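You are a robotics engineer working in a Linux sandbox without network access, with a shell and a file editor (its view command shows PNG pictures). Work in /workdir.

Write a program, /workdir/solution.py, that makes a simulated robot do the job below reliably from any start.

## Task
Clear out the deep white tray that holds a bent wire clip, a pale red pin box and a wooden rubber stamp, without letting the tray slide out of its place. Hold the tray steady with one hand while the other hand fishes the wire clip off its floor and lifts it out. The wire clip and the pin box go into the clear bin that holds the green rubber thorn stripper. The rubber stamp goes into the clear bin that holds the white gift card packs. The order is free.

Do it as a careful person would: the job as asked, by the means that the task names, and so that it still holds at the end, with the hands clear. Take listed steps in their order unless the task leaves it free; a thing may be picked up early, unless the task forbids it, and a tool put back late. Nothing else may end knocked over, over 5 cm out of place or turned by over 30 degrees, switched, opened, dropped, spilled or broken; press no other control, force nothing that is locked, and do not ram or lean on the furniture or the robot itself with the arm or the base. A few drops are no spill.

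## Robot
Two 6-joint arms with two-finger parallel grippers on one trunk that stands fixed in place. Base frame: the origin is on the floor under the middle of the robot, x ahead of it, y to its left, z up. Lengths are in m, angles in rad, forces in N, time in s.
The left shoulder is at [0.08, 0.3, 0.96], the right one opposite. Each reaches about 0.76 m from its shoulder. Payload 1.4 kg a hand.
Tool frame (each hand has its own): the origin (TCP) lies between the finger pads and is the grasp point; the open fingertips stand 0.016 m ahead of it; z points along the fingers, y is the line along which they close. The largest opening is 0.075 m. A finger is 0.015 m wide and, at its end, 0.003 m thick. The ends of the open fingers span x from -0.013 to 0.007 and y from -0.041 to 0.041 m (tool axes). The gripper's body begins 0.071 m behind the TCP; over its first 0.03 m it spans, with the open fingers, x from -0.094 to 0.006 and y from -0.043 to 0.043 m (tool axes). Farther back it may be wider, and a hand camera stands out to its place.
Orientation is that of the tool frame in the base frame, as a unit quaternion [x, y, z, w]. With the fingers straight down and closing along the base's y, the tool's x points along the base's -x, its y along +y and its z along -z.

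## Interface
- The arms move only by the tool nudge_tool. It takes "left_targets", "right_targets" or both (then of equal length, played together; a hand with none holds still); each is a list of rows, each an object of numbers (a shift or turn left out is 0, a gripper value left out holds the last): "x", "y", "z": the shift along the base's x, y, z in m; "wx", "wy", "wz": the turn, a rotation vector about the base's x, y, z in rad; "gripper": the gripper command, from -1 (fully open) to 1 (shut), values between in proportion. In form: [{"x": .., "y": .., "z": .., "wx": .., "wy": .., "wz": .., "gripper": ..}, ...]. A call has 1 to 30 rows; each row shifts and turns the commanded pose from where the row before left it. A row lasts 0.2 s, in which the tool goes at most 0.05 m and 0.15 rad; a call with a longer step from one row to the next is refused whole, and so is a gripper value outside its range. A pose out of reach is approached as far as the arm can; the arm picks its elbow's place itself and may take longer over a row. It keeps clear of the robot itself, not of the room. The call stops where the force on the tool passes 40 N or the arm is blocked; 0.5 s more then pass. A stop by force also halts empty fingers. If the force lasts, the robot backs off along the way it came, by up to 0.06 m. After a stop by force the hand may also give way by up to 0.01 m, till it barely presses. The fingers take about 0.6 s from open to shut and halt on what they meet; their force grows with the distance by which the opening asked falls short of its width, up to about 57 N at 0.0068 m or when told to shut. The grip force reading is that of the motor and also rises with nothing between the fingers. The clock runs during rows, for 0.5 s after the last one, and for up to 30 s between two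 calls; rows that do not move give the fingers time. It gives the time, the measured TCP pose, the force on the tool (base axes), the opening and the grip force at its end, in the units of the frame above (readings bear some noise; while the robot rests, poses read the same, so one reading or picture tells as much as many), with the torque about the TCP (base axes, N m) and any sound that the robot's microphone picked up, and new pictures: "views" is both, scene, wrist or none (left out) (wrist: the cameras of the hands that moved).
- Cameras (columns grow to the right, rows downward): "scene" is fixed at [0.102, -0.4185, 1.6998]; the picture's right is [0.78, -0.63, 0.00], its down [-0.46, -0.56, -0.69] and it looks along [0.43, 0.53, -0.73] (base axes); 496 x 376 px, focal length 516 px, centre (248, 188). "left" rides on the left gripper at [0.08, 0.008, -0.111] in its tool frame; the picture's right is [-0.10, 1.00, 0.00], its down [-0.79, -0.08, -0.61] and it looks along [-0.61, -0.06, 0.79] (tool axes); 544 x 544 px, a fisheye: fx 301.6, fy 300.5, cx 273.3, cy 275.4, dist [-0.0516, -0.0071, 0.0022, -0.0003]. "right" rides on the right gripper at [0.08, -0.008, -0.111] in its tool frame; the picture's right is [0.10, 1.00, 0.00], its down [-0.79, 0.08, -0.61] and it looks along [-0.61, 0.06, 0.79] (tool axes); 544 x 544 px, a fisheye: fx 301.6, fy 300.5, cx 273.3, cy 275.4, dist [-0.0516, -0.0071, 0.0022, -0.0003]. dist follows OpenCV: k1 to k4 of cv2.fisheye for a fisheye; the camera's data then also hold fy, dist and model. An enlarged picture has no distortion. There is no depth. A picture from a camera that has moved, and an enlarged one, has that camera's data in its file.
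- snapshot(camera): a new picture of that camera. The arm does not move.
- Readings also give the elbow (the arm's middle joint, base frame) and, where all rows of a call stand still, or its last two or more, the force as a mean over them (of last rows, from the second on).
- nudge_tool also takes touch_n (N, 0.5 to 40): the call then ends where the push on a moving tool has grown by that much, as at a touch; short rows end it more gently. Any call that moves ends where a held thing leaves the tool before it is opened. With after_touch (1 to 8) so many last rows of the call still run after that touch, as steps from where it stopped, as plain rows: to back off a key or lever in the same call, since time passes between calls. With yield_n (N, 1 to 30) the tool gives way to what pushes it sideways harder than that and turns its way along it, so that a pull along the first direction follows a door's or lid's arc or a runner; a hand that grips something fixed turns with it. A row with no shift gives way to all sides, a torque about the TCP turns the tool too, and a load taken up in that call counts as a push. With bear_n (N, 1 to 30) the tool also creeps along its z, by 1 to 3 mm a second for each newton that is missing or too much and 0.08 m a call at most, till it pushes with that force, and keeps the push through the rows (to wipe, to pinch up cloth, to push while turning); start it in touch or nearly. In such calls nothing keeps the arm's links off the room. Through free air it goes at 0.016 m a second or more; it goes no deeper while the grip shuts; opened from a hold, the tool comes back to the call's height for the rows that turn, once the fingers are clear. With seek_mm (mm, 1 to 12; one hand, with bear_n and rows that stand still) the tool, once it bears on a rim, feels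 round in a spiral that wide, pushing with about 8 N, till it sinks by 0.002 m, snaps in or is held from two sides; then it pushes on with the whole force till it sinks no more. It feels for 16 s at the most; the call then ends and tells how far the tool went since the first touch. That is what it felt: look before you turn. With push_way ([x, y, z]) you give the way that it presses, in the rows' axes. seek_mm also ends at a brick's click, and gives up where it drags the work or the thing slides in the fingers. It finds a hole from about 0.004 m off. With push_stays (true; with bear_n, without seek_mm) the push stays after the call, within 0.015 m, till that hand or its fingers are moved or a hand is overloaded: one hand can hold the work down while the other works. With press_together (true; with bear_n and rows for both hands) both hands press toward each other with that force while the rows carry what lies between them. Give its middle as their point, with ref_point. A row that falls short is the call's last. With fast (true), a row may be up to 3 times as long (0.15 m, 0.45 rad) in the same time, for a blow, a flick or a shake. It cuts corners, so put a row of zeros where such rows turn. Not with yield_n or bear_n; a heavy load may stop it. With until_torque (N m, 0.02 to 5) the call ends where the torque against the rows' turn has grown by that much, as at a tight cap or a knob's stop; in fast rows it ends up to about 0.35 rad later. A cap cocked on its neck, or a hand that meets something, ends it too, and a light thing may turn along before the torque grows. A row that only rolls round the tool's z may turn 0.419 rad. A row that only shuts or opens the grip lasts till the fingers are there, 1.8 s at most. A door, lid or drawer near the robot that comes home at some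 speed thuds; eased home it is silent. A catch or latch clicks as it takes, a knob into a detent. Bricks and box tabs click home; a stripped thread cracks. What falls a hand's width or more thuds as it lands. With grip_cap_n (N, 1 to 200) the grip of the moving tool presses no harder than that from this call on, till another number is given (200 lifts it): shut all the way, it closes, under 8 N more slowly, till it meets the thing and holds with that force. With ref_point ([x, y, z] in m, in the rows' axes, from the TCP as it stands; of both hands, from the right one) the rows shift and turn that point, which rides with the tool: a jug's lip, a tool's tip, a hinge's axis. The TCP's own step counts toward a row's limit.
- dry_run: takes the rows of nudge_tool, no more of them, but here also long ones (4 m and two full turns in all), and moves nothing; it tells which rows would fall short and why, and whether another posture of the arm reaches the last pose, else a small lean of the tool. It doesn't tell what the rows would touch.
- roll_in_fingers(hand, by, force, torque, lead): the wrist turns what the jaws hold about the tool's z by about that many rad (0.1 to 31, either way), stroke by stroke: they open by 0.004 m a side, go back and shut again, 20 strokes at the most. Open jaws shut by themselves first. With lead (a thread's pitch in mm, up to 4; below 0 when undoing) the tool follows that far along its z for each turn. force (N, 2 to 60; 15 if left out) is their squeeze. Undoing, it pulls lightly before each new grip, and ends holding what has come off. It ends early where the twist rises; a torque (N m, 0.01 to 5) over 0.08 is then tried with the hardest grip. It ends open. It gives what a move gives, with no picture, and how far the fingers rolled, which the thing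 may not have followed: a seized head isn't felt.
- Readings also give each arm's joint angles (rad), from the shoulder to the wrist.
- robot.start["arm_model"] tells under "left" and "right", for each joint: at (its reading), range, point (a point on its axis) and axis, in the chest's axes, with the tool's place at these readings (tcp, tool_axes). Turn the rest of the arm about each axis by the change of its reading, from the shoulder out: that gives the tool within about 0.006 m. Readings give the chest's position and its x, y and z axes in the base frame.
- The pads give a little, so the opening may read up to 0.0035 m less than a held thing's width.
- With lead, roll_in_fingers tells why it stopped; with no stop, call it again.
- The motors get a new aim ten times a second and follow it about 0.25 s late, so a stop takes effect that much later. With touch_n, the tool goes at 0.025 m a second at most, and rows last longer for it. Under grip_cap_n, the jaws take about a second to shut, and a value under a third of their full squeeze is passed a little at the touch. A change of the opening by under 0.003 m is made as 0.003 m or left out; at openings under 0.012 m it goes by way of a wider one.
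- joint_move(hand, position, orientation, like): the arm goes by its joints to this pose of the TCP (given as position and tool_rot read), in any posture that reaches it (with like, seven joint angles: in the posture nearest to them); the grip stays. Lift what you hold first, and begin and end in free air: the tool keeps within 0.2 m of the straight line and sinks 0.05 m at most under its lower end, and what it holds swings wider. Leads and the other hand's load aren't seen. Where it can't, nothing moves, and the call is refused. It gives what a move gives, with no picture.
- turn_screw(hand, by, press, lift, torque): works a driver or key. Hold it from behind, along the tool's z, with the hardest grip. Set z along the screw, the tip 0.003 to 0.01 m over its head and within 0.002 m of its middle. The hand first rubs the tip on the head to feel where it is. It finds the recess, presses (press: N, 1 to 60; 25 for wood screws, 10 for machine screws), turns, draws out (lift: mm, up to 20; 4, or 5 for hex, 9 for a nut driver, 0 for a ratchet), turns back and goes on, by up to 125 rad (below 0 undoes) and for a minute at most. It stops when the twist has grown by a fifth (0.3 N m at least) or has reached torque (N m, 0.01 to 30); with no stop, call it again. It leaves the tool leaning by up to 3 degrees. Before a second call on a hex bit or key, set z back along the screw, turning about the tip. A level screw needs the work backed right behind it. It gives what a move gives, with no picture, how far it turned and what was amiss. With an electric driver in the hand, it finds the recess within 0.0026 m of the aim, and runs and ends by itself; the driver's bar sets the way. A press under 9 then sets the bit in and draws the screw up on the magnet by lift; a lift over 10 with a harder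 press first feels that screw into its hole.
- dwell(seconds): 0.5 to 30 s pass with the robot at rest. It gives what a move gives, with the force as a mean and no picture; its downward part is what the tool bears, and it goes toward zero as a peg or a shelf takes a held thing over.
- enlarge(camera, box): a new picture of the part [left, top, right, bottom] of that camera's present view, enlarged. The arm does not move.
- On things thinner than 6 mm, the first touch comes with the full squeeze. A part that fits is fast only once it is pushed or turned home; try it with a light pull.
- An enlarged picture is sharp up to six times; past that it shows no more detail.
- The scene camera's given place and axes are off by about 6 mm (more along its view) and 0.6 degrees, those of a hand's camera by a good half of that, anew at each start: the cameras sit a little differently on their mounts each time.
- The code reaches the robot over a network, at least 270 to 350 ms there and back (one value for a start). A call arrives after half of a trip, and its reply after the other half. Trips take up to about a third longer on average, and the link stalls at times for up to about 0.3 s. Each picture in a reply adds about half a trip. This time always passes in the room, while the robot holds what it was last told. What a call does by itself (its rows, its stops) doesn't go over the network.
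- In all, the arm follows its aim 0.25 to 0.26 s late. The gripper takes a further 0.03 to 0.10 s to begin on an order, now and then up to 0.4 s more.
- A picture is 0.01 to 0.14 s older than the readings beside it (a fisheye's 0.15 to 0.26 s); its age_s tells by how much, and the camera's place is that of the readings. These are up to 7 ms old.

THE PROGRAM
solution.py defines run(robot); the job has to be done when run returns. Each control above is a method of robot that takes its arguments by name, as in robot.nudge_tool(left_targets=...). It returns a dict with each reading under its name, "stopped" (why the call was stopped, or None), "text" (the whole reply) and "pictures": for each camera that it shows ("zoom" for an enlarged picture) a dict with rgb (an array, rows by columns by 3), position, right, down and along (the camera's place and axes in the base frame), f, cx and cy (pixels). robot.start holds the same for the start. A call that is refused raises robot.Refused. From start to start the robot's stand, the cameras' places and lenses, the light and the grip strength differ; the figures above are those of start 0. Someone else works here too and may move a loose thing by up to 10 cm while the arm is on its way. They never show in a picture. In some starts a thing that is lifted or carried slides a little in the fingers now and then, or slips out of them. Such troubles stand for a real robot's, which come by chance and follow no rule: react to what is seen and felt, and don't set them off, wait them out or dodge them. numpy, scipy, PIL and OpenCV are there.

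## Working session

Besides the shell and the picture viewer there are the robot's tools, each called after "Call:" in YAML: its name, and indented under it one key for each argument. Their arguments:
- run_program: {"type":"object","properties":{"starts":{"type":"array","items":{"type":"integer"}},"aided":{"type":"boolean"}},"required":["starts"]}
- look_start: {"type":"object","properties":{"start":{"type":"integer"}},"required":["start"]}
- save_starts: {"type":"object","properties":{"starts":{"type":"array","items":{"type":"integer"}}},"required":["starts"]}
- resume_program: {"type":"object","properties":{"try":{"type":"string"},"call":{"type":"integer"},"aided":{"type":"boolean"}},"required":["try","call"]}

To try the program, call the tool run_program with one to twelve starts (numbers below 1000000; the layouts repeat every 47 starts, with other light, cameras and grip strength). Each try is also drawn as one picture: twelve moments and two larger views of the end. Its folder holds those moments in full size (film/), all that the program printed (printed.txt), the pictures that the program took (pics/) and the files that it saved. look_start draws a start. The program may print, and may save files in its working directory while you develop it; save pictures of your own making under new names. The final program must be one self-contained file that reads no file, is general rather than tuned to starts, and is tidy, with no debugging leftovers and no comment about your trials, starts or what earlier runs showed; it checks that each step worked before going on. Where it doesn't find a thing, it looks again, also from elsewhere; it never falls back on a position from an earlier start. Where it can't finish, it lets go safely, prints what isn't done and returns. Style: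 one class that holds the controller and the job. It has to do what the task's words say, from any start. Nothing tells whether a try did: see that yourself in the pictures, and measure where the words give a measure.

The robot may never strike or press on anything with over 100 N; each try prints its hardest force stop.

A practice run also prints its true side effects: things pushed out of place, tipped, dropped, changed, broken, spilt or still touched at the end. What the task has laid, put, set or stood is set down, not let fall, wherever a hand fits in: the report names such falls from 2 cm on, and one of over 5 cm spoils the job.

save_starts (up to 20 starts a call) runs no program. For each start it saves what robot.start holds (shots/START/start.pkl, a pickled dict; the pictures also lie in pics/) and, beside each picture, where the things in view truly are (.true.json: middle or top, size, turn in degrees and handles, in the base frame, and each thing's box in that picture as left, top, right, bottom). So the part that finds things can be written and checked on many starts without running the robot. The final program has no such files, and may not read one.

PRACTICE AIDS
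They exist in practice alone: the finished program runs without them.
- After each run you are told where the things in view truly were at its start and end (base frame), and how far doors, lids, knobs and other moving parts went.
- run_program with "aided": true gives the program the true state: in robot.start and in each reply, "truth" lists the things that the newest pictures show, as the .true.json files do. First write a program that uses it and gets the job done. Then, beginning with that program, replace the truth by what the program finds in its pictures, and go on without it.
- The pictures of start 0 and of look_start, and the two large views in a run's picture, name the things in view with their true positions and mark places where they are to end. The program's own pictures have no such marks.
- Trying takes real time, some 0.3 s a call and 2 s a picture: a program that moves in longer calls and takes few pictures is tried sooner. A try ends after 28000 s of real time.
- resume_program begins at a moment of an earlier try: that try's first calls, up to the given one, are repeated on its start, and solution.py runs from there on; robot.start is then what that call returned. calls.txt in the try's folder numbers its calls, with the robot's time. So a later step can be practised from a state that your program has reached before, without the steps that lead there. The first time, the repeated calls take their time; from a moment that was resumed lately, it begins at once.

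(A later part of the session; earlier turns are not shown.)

View /tmp/check_hold.png

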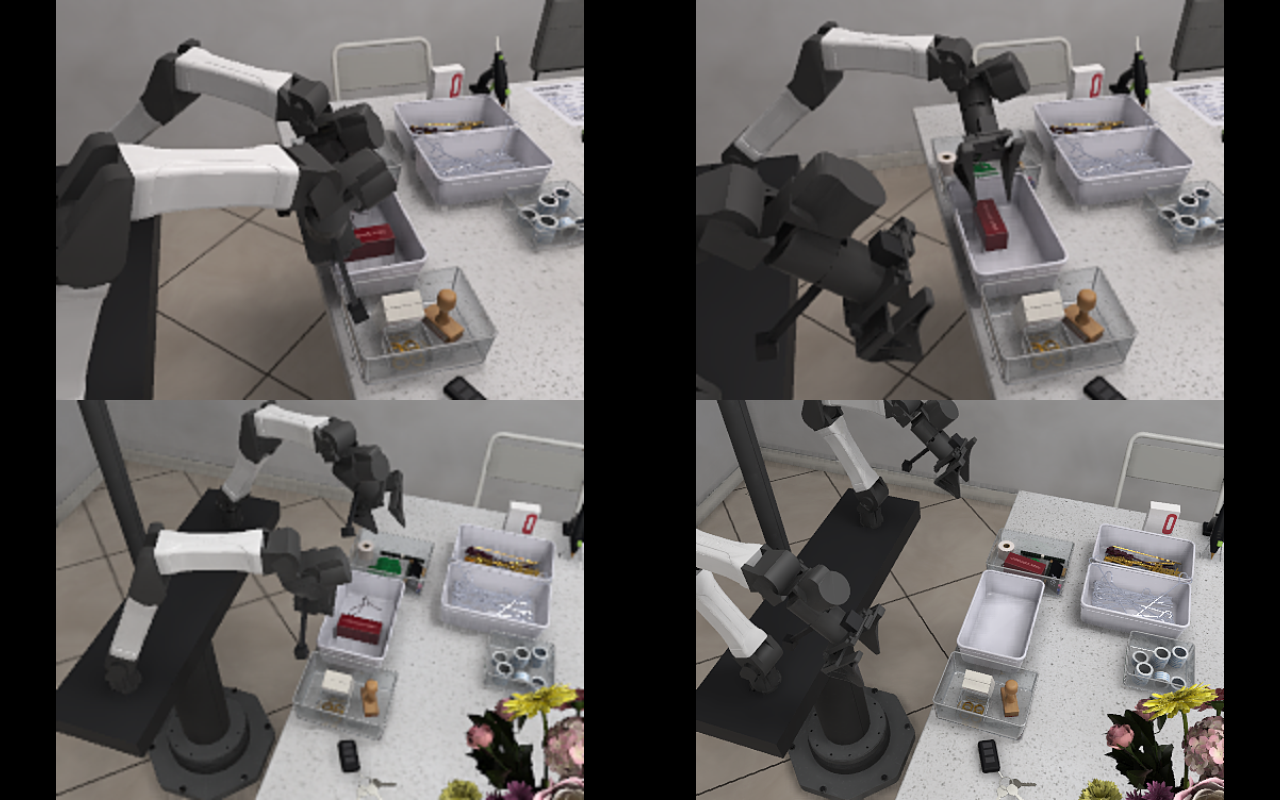

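View /workdir/runs/023_start33/film.png

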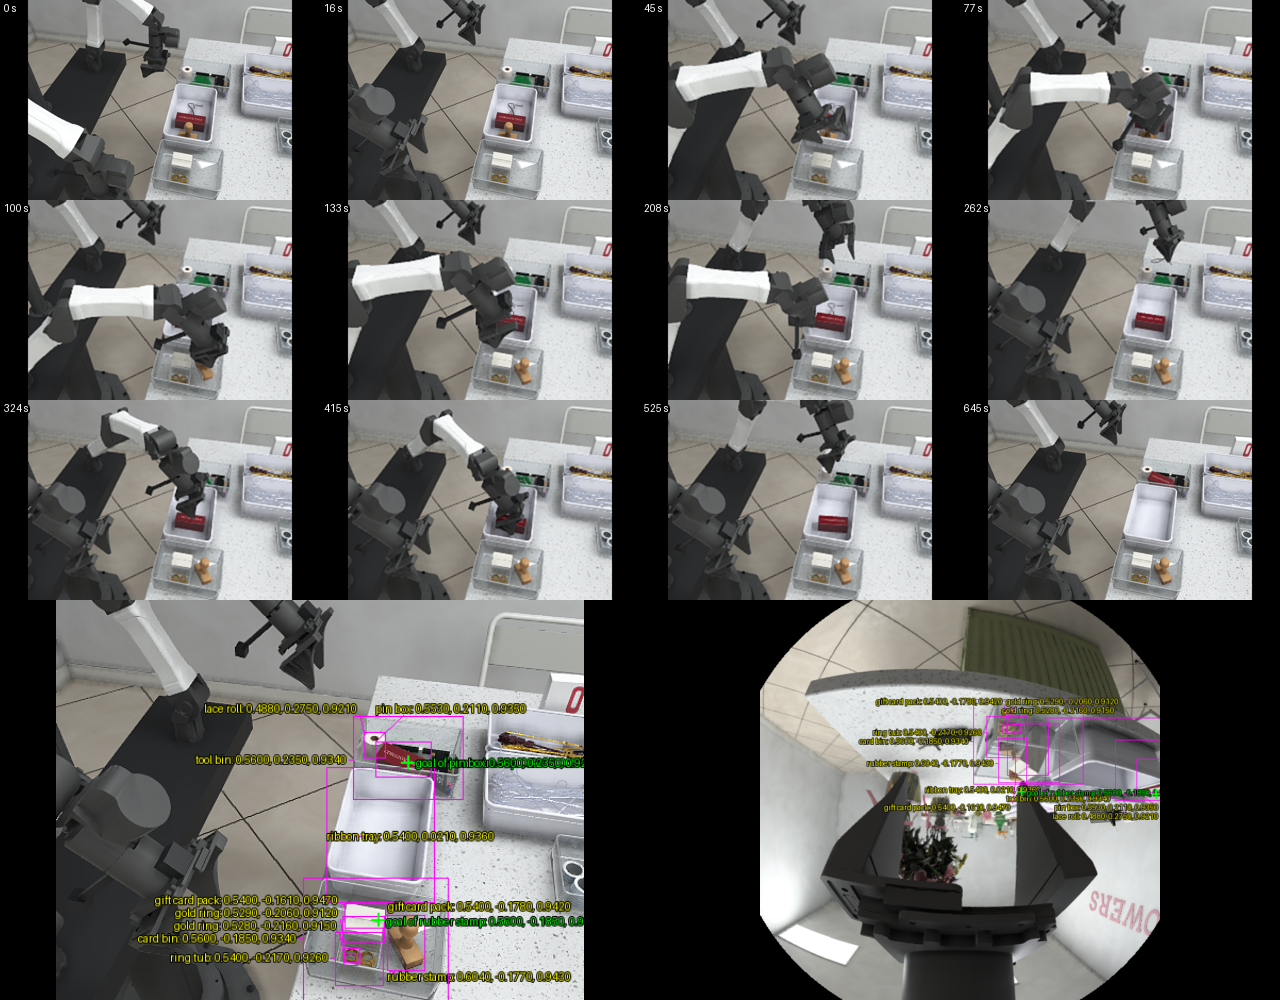

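```bash
cd /workdir; n=$(grep -n '^class ' solution.py | tail -1 | cut -d: -f1); grep -n '^class \|^def run' solution.py; sed -n '1010,1370p' solution.py
```

```text
833:class Setback(Exception):
837:class TrayJob:
1369:def run(robot):
                   for change in 1e-5 * np.eye(18)]
        effect = step_between(tray, view.frame @ inv(cameras) @ tray).T / 1e-5
        hand.covariance[:6, :6] += np.radians(0.25) ** 2 * np.eye(6)
        fit = fit_rim(view, tray, effect @ hand.covariance @ effect.T, self.rng)
        if fit.score < 40:
            return False
        rows = fit.jacobian[fit.seen] @ effect
        gain = hand.covariance @ rows.T @ inv(rows @ hand.covariance @ rows.T + 4 * np.eye(len(rows)))
        hand.errors = hand.errors + gain @ fit.jacobian[fit.seen] @ fit.step
        hand.covariance = hand.covariance - gain @ rows @ hand.covariance
        hand.model = corrected(hand.chain, hand.errors)
        view.frame = self.where(hand) @ hand.mount
        return True

    def look_from(self, hand, eye, sights):
        """Takes the hand's camera to near the eye, turned so that the sights show above the fingers."""
        axes = tool_axes(*grid(np.arange(-90, 91, 15.0), np.arange(20, 71, 10.0), np.arange(-120, 121, 30.0)).T)
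        tools = pose(eye - axes @ hand.mount[:3, 3], axes)
        lift = np.maximum(SAFE_HEIGHT - carry(tools, hand_points(FULL_OPENING))[..., 2].min(-1), 0)
        tools = raised(tools, lift)
        joints, strain = inverse(hand.model, tools)
        rays = carry(inv(tools @ hand.mount), np.vstack(sights))
        rays /= norm(rays, axis=-1, keepdims=True)
        missed = (ramp(rays[..., 2], 0.75, 0.5) + ramp(rays[..., 1], -0.2, 0.2)).mean(-1)
        cost = missed + 0.03 * norm(joints - hand.aim, axis=1) + 5 * lift + 10 * strain
        self.travel(hand, tools[cost.argmin()], opening=FULL_OPENING)
        return self.look(hand)

    # ------------------------------------------------------------ finding

    def guesses(self, container, others):
        """Where the container may be: at its last place, or where the scene camera or a hand's camera shows it."""
        if container.frame is not None:
            yield container.frame
        marks = () if container is self.tray and container.frame is not None else container.marks
        for hand in (None, *self.hands):
            if hand:
                middle = np.array([*WORK_MIDDLE, TABLE])
                view = self.look_from(hand, middle + [-0.15, 0.12 * hand.sign, 0.36], [TABLE_SPOTS[::97]])
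                self.park(hand)
            else:
                view = self.scene = view_of(self.robot.snapshot(camera="scene")["pictures"]["scene"], self.scene.frame)
                view.cast = colour_cast(view, TABLE_SPOTS)
            yaws = np.arange(-90, 90, 3.0)
            yield find_outline([view], container, WORK_MIDDLE, WORK_REACH, yaws, 0.002, marks, others).frame

    def outline_near(self, container, frame, views):
        yaws = yaw_of(frame) + np.arange(-8, 9) / 2
        return find_outline(views, container, frame[:2, 3], np.full(2, 0.02), yaws, 0.001)

    def survey(self):
        """Clears the view and finds the tray and the bins."""
        self.let_go()
        for count, container in enumerate(self.containers):
            for guess in self.guesses(container, self.containers[:count]):
                view = self.zoom(guess[:3, 3], norm(container.half) + 0.015)
                found = self.outline_near(container, guess, [view])
                if found.score > 0.38:
                    break
            else:
                raise Setback(f"the {container.name} was not found")
            if container is self.tray:
                self.fit_tray(view, found.frame)
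            else:
                container.frame = found.frame
            container.views = [view]

    def fit_tray(self, view, guess):
        """Places the tray by its rim.  It stands level, so the first fit also corrects the scene camera."""
        errors = self.TRAY_ERRORS * (1 if self.tray.frame is None else np.array([1, 1, 0.02, 0.02, 0.02, 1]))
        fit = fit_rim(view, guess, np.diag(errors ** 2), self.rng)
        seen = nudged(guess, fit.step) if fit.score > 30 else guess
        self.tray.frame = pose([*seen[:2, 3], self.tray.rim], about_z(yaw_of(seen)))
        view.frame = self.scene.frame = self.tray.frame @ inv(seen) @ self.scene.frame

    def inspect(self, hand, container):
        """Looks into the tray, and from three sides into the bin.  After a setback the viewpoints are others."""
        def look_into(target, eye, sights):
            eye = np.array(eye) * [1, hand.sign, 1] + self.rng.uniform(-0.005, 0.005, 3) * min(self.setbacks, 5)
            corners = grid([-1, 0, 1], [-1, 0, 1], [-1])
            sights = [carry(each.frame, corners * [*each.half, 0.03]) for each in (target, target, *sights)]
            target.views.append(self.look_from(hand, target.frame[:3, 3] + eye, sights))

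        for eye in ([-0.14, -0.02, 0.195], [-0.07, 0.13, 0.2]):
            look_into(self.tray, eye, [])
        if not any(view.anchored for view in self.tray.views[1:]):
            raise Setback(f"the {hand.side} camera does not show the tray where it was")
        for eye in ([-0.02, 0.13, 0.145], [-0.17, 0, 0.125]):
            look_into(container, eye, [self.tray])
        look_into(container, [-0.06, -0.13, 0.155], [])
        container.frame = self.outline_near(container, container.frame, container.views).frame

    def fit(self, thing, views, seeds, former=()):
        return fit_thing(thing, views, seeds, lambda frames: unrest(thing, frames), self.tray, self.rng, former)

    def search(self, thing, views, spots, former=()):
        """The best match for the thing near one of the spots.  Once it has been upset, it may lean any way."""
        former, seeds = former[:len(views)], lying_poses(thing, spots, np.arange(0, 360, 15.0))
        if thing.frame is not None and norm(spots[:, :2] - thing.frame[:2, 3], axis=1).min() < 0.02:
            seeds = np.concatenate([seeds, [thing.frame] * 10])
        lying = self.fit(thing, views, seeds, former)
        if thing.upset and lying.support > 0.1:
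            steps = self.rng.normal(size=(30000, 6)) * np.repeat([0.008, 1.6], 3)
            leaning = self.fit(thing, views, nudged(lying.frame, steps), former)
            if leaning.score > lying.score and leaning.support > 0.45:
                return leaning
        return lying

    def search_tray(self, thing):
        fit = self.search(thing, self.tray.views, floor_spots(self.tray, 0.01))
        return fit if fit.support > self.SEEN and inside(self.tray, fit.frame[:3, 3], 0.01) else None

    def search_beyond(self, thing, container, rival):
        """The match in the bin if it beats the rival, or else one on the rims or the table; None if there is none."""
        fit = self.search(thing, container.views, floor_spots(container, 0.01), thing.former)
        if rival and rival.support > fit.support:
            return rival
        if fit.support < self.SEEN:
            low, high = np.sort([self.tray.frame[:2, 3], container.frame[:2, 3]], 0) + [[-0.1, -0.19], [0.14, 0.19]]
            about = grid(*map(np.arange, low, high, [0.014] * 2), [FLOOR, container.rim])
            fit = self.search(thing, container.views + self.tray.views, about, thing.former)
        return fit if fit.support > self.SEEN else None

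    def find(self, thing, container):
        """Looks for the thing in the tray and, once it has been seen there and may have left, beyond it."""
        fit = in_tray = self.search_tray(thing)
        if thing.former and (thing.tries or not in_tray):
            fit = self.search_beyond(thing, container, in_tray)
        if fit:
            thing.frame, thing.views = fit.frame, fit.views
            thing.done = inside(container, fit.frame[:3, 3], 0.005) and fit.frame[2, 3] < container.rim - 0.005
            if fit is in_tray:
                thing.former = container.views + self.tray.views
        elif not thing.done:
            thing.frame = None

    def recheck(self, hand, thing):
        """Takes a closer look at the thing, to place it better and to see whether it has been moved."""
        place = thing.frame[:3, 3]
        fresh = [self.look(hand), self.zoom(place, 0.14)]
        spots = place + grid(*[np.arange(-0.11, 0.111, 0.01)] * 2, [0])
        spots = spots[inside(self.tray, spots, 0.02) == inside(self.tray, place)]
        seeds = pose(spots[:, None], about_z(np.arange(0, 360, 15.0)) @ thing.frame[:3, :3])
        anew = self.fit(thing, fresh, seeds.reshape(-1, 4, 4))
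        kept = self.fit(thing, fresh + thing.views, thing.frame[None])
        if kept.matches[:2].max() < self.SEEN:
            raise Setback(f"the {thing.name} is not where it was seen")
        if anew.matches.sum() > max(kept.matches[:2].sum(), 0.2) + 0.3 and norm(place - thing.doubted) > 0.005:
            thing.doubted = place
            raise Setback(f"the {thing.name} seems to have been moved")
        thing.frame, thing.views = kept.frame, kept.views

    def ground(self, without=None):
        """The model of what a hand must keep clear of."""
        clouds = [container.contents for container in self.containers]
        clouds += [cloud_of(thing) for thing in self.things if thing.frame is not None and thing is not without]
        if self.holder:
            clouds.append(carry(self.where(self.holder), hand_points(np.linspace(0, 0.02, 3))).reshape(-1, 3))
        return ground_of(self.containers, clouds)

    # ------------------------------------------------------------ the steps of the job

    def choose_place(self, hand, thing, held, width, container):
        ground = self.ground(without=thing)
        return plan_place(hand, thing, held, width + self.RELEASE, container, ground, container.later, self.rng)

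    def grips_for(self, hand, thing, heading, spread):
        """A thing that is already in its bin is taken up again only where there is room to spare."""
        return plan_grips(hand, thing, heading + np.array([-spread, spread]), self.ground(),
                          self.ground(without=thing), 0.003 if thing.done else 0.001, self.rng)

    def choose_grip(self, hand, thing, container):
        """The grip with which the thing can best be both taken and set down in the container, if there is one."""
        grips = self.grips_for(hand, thing, facing(hand.model, thing.frame), 70)
        grips = [grip for grip in grips if grip.score > max(grips[0].score - 0.008, 0)]
        grips = [grip for k, grip in enumerate(grips) if all(abs(grip.heading - g.heading) > 20 for g in grips[:k])]
        for grip in grips:
            grip.place = self.choose_place(hand, thing, inv(grip.tool) @ thing.frame, grip.width, container)
        return max(grips, key=lambda grip: grip.score + 0.5 * grip.place.score, default=None)

    def hold_tray(self, hand, grip):
        """Pinches the tray's wall, out of the way of the other hand's grip."""
        avoid = carry(raised(grip.tool, np.array([0, 0.05, 0.1])), hand_points(grip.opening)).reshape(-1, 3)
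        hold = plan_wall_grip(hand, self.tray, self.WALL_OPENING, self.ground(), avoid)
        if hold.score < -0.01:
            raise Setback("there is no room to hold the tray")
        self.travel(hand, hold.tool, opening=self.WALL_OPENING)
        self.settle(hand, raised(hold.tool, 0.045), 0.008)
        if not self.look(hand).anchored:
            raise Setback(f"the {hand.side} camera does not show the tray where it was")
        self.holder = hand
        if self.lower(hand, hold.tool) > 0.007:
            raise Setback("the hand did not get down over the tray's wall")
        if not EMPTY < self.grip(hand, 0, 10) < 0.009:
            raise Setback("the fingers did not close on the tray's wall")
        self.doubt_tray()

    def release_tray(self):
        if self.holder:
            hand = self.holder
            self.grip(hand, self.WALL_OPENING)
            self.holder = None
            self.park(hand)
            self.doubt_tray()

    def doubt_tray(self):
        """Lets the next look correct the arms more freely, for a touch may have shifted the tray."""
        for hand in self.hands:
            hand.covariance[6:12, 6:12] += np.diag(np.r_[[0.002] * 3, np.radians([0.5] * 3)] ** 2)

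    def approach(self, hand, thing, grip):
        """Comes down to just over the thing, looking at it twice on the way.  Gives the final grip."""
        self.travel(hand, grip.tool, opening=grip.opening)
        self.recheck(hand, thing)
        self.settle(hand, raised(grip.tool, max(0.048, self.tray.rim + 0.028 - grip.tool[2, 3])), 0.008)
        self.recheck(hand, thing)
        grips = self.grips_for(hand, thing, grip.heading, 8)
        if not grips:
            raise Setback(f"there is no room to grip the {thing.name}")
        return grips[0]

    def draw_out(self, hand, other, thing):
        """Draws a thing away from the tray's wall with the fingertips, while the other hand holds the tray."""
        touch = plan_touch(hand, thing, self.ground(without=thing))
        if touch.score < 0 or not inside(self.tray, thing.frame[:3, 3]):
            raise Setback(f"there is no room to grip the {thing.name}")
        self.hold_tray(other, touch)
        self.travel(hand, touch.tool, opening=touch.opening)
        self.recheck(hand, thing)
        self.lower(hand, raised(touch.tool, -0.004))
        inward = (self.tray.frame[:3, 3] - thing.frame[:3, 3]) * [1, 1, 0]
        self.move(hand, pose(0.035 * inward / norm(inward)) @ self.aimed(hand), 0.004)
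        self.rise(hand)

    def pick(self, hand, thing, grip):
        thing.upset = True
        self.grip(hand, grip.opening)
        self.settle(hand, raised(grip.tool, self.where(hand)[2, 3] - grip.tool[2, 3]), [0.005, 0.005, 0.012])
        if self.lower(hand, grip.tool) > 0.006:
            raise Setback(f"the hand did not get down to the {thing.name}")
        hand.held, thing.done = inv(self.where(hand)) @ thing.frame, False
        hand.span = self.grip(hand, 0, thing.squeeze)
        if hand.span < EMPTY or abs(hand.span - grip.width) > 0.009:
            self.grip(hand, grip.opening)
            raise Setback(f"the fingers missed the {thing.name}")
        hand.load = thing
        self.rise(hand)
        self.check_load(hand)

    def still_loaded(self, hand):
        if self.width(hand) < max(EMPTY, 0.4 * hand.span):
            hand.load = None
        return hand.load is not None

    def check_load(self, hand):
        """Sees how the thing now sits in the fingers."""
        thing = hand.load
        views = [self.look(hand), self.zoom(self.where(hand)[:3, 3] - 0.04 * UP, 0.14)]
        if not self.still_loaded(hand):
            raise Setback(f"the {thing.name} slipped out of the fingers")
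        tool = self.where(hand)

        def slid(frames):
            return 0.01 * ((step_between(np.eye(4), inv(tool) @ frames @ inv(hand.held)) / self.SLIDE) ** 2).sum(-1)

        seeds = tool @ nudged(np.eye(4), 1.3 * self.SLIDE * self.rng.normal(size=(3000, 6))) @ hand.held
        fit = fit_thing(thing, views, seeds, slid, self.tray, self.rng, least=0.1)
        if fit.matches.sum() > 0.4:
            hand.held = inv(tool) @ fit.frame

    def set_down(self, hand, container, least_score=-np.inf, most_height=np.inf):
        """Carries the load over the container, lowers it until it rests, and lets go."""
        thing = hand.load
        self.travel(hand, self.choose_place(hand, thing, hand.held, self.width(hand), container).tool, 0.025)
        self.fit_tray(self.zoom(self.tray.frame[:3, 3], 0.16), self.tray.frame)
        self.check_load(hand)
        place = self.choose_place(hand, thing, hand.held, self.width(hand), container)
        if place.score < least_score:
            raise Setback(f"the {thing.name} has slid too far in the fingers")
        self.travel(hand, place.tool, 0.02)
        if self.lower(hand, raised(place.tool, -place.sink), press=0.008) > place.sink + most_height:
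            raise Setback(f"something is in the way of the {thing.name}")
        thing.frame, thing.upset = self.where(hand) @ hand.held, False
        self.grip(hand, self.width(hand) + self.RELEASE + 0.001)
        hand.load = None
        self.rise(hand)

    def transfer(self, hand, other, things, container):
        """Takes the first of the things to the container, where it leaves room for the second."""
        thing = things[0]
        thing.tries += 1
        container.contents, container.later = apart_from(thing, container.contents), None
        following = self.choose_grip(hand, things[1], container) if len(things) > 1 and not things[1].done else None
        container.later = following and following.place
        grip = self.choose_grip(hand, thing, container)
        if not grip:
            return self.draw_out(hand, other, thing)
        if thing is self.clip and inside(self.tray, thing.frame[:3, 3]):
            self.hold_tray(other, grip)
        self.pick(hand, thing, self.approach(hand, thing, grip))
        self.release_tray()
        self.set_down(hand, container, grip.place.score - 0.012 * (thing.tries + 0.5), 0.01 + 0.006 * thing.tries)

    def fill(self, container, things):
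        """Takes the things to their bin one by one, and looks after each where they all are.

        A thing that has fallen into the bin is taken up again and set down in a proper place.
        """
        for _ in range(len(things) + 1):
            self.survey()
            hand, other = self.hands if container.frame[1, 3] > self.tray.frame[1, 3] else self.hands[::-1]
            self.inspect(hand, container)
            if not any(thing.upset for thing in things):
                container.contents = contents_of(container, [self.tray.views[-1], *container.views], self.tray)
            for thing in self.things:
                if any(thing is each for each in things):
                    self.find(thing, container)
                elif not thing.done and (fit := self.search_tray(thing)):
                    thing.frame = fit.frame
            waiting = [thing for thing in things
                       if thing.frame is not None and (not thing.done or thing.upset and thing.tries < 4)]
            if not waiting:
                break
            self.transfer(hand, other, sorted(waiting, key=lambda thing: thing.tries // 3), container)
        for thing in things:
            if not thing.done:
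                raise Setback(f"the {thing.name} was not seen in its bin")

    def let_go(self):
        """Frees both hands and parks them; a load goes back into the tray."""
        self.release_tray()
        for hand in self.hands:
            if hand.load:
                self.grip(hand, 0, hand.load.squeeze)
                if self.still_loaded(hand):
                    self.set_down(hand, self.tray)
            self.park(hand)

    def attempt(self, step, *arguments):
        try:
            step(*arguments)
            return True
        except (Setback, self.robot.Refused) as setback:
            print(f"Setback: {setback}.")
            self.setbacks += 1
            return False

    def run(self):
        for container, things in self.errands * self.ROUNDS:
            for _ in range(self.ATTEMPTS):
                if not all(thing.done for thing in things):
                    self.attempt(self.fill, container, things)
        if not any(self.attempt(self.let_go) for _ in range(3)):
            print("Not done: the hands are not clear.")
        for container, things in self.errands:
            for thing in things:
                print(f"{'Done' if thing.done else 'Not done'}: the {thing.name} into the {container.name}.")


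def run(robot):
    TrayJob(robot).run()
```

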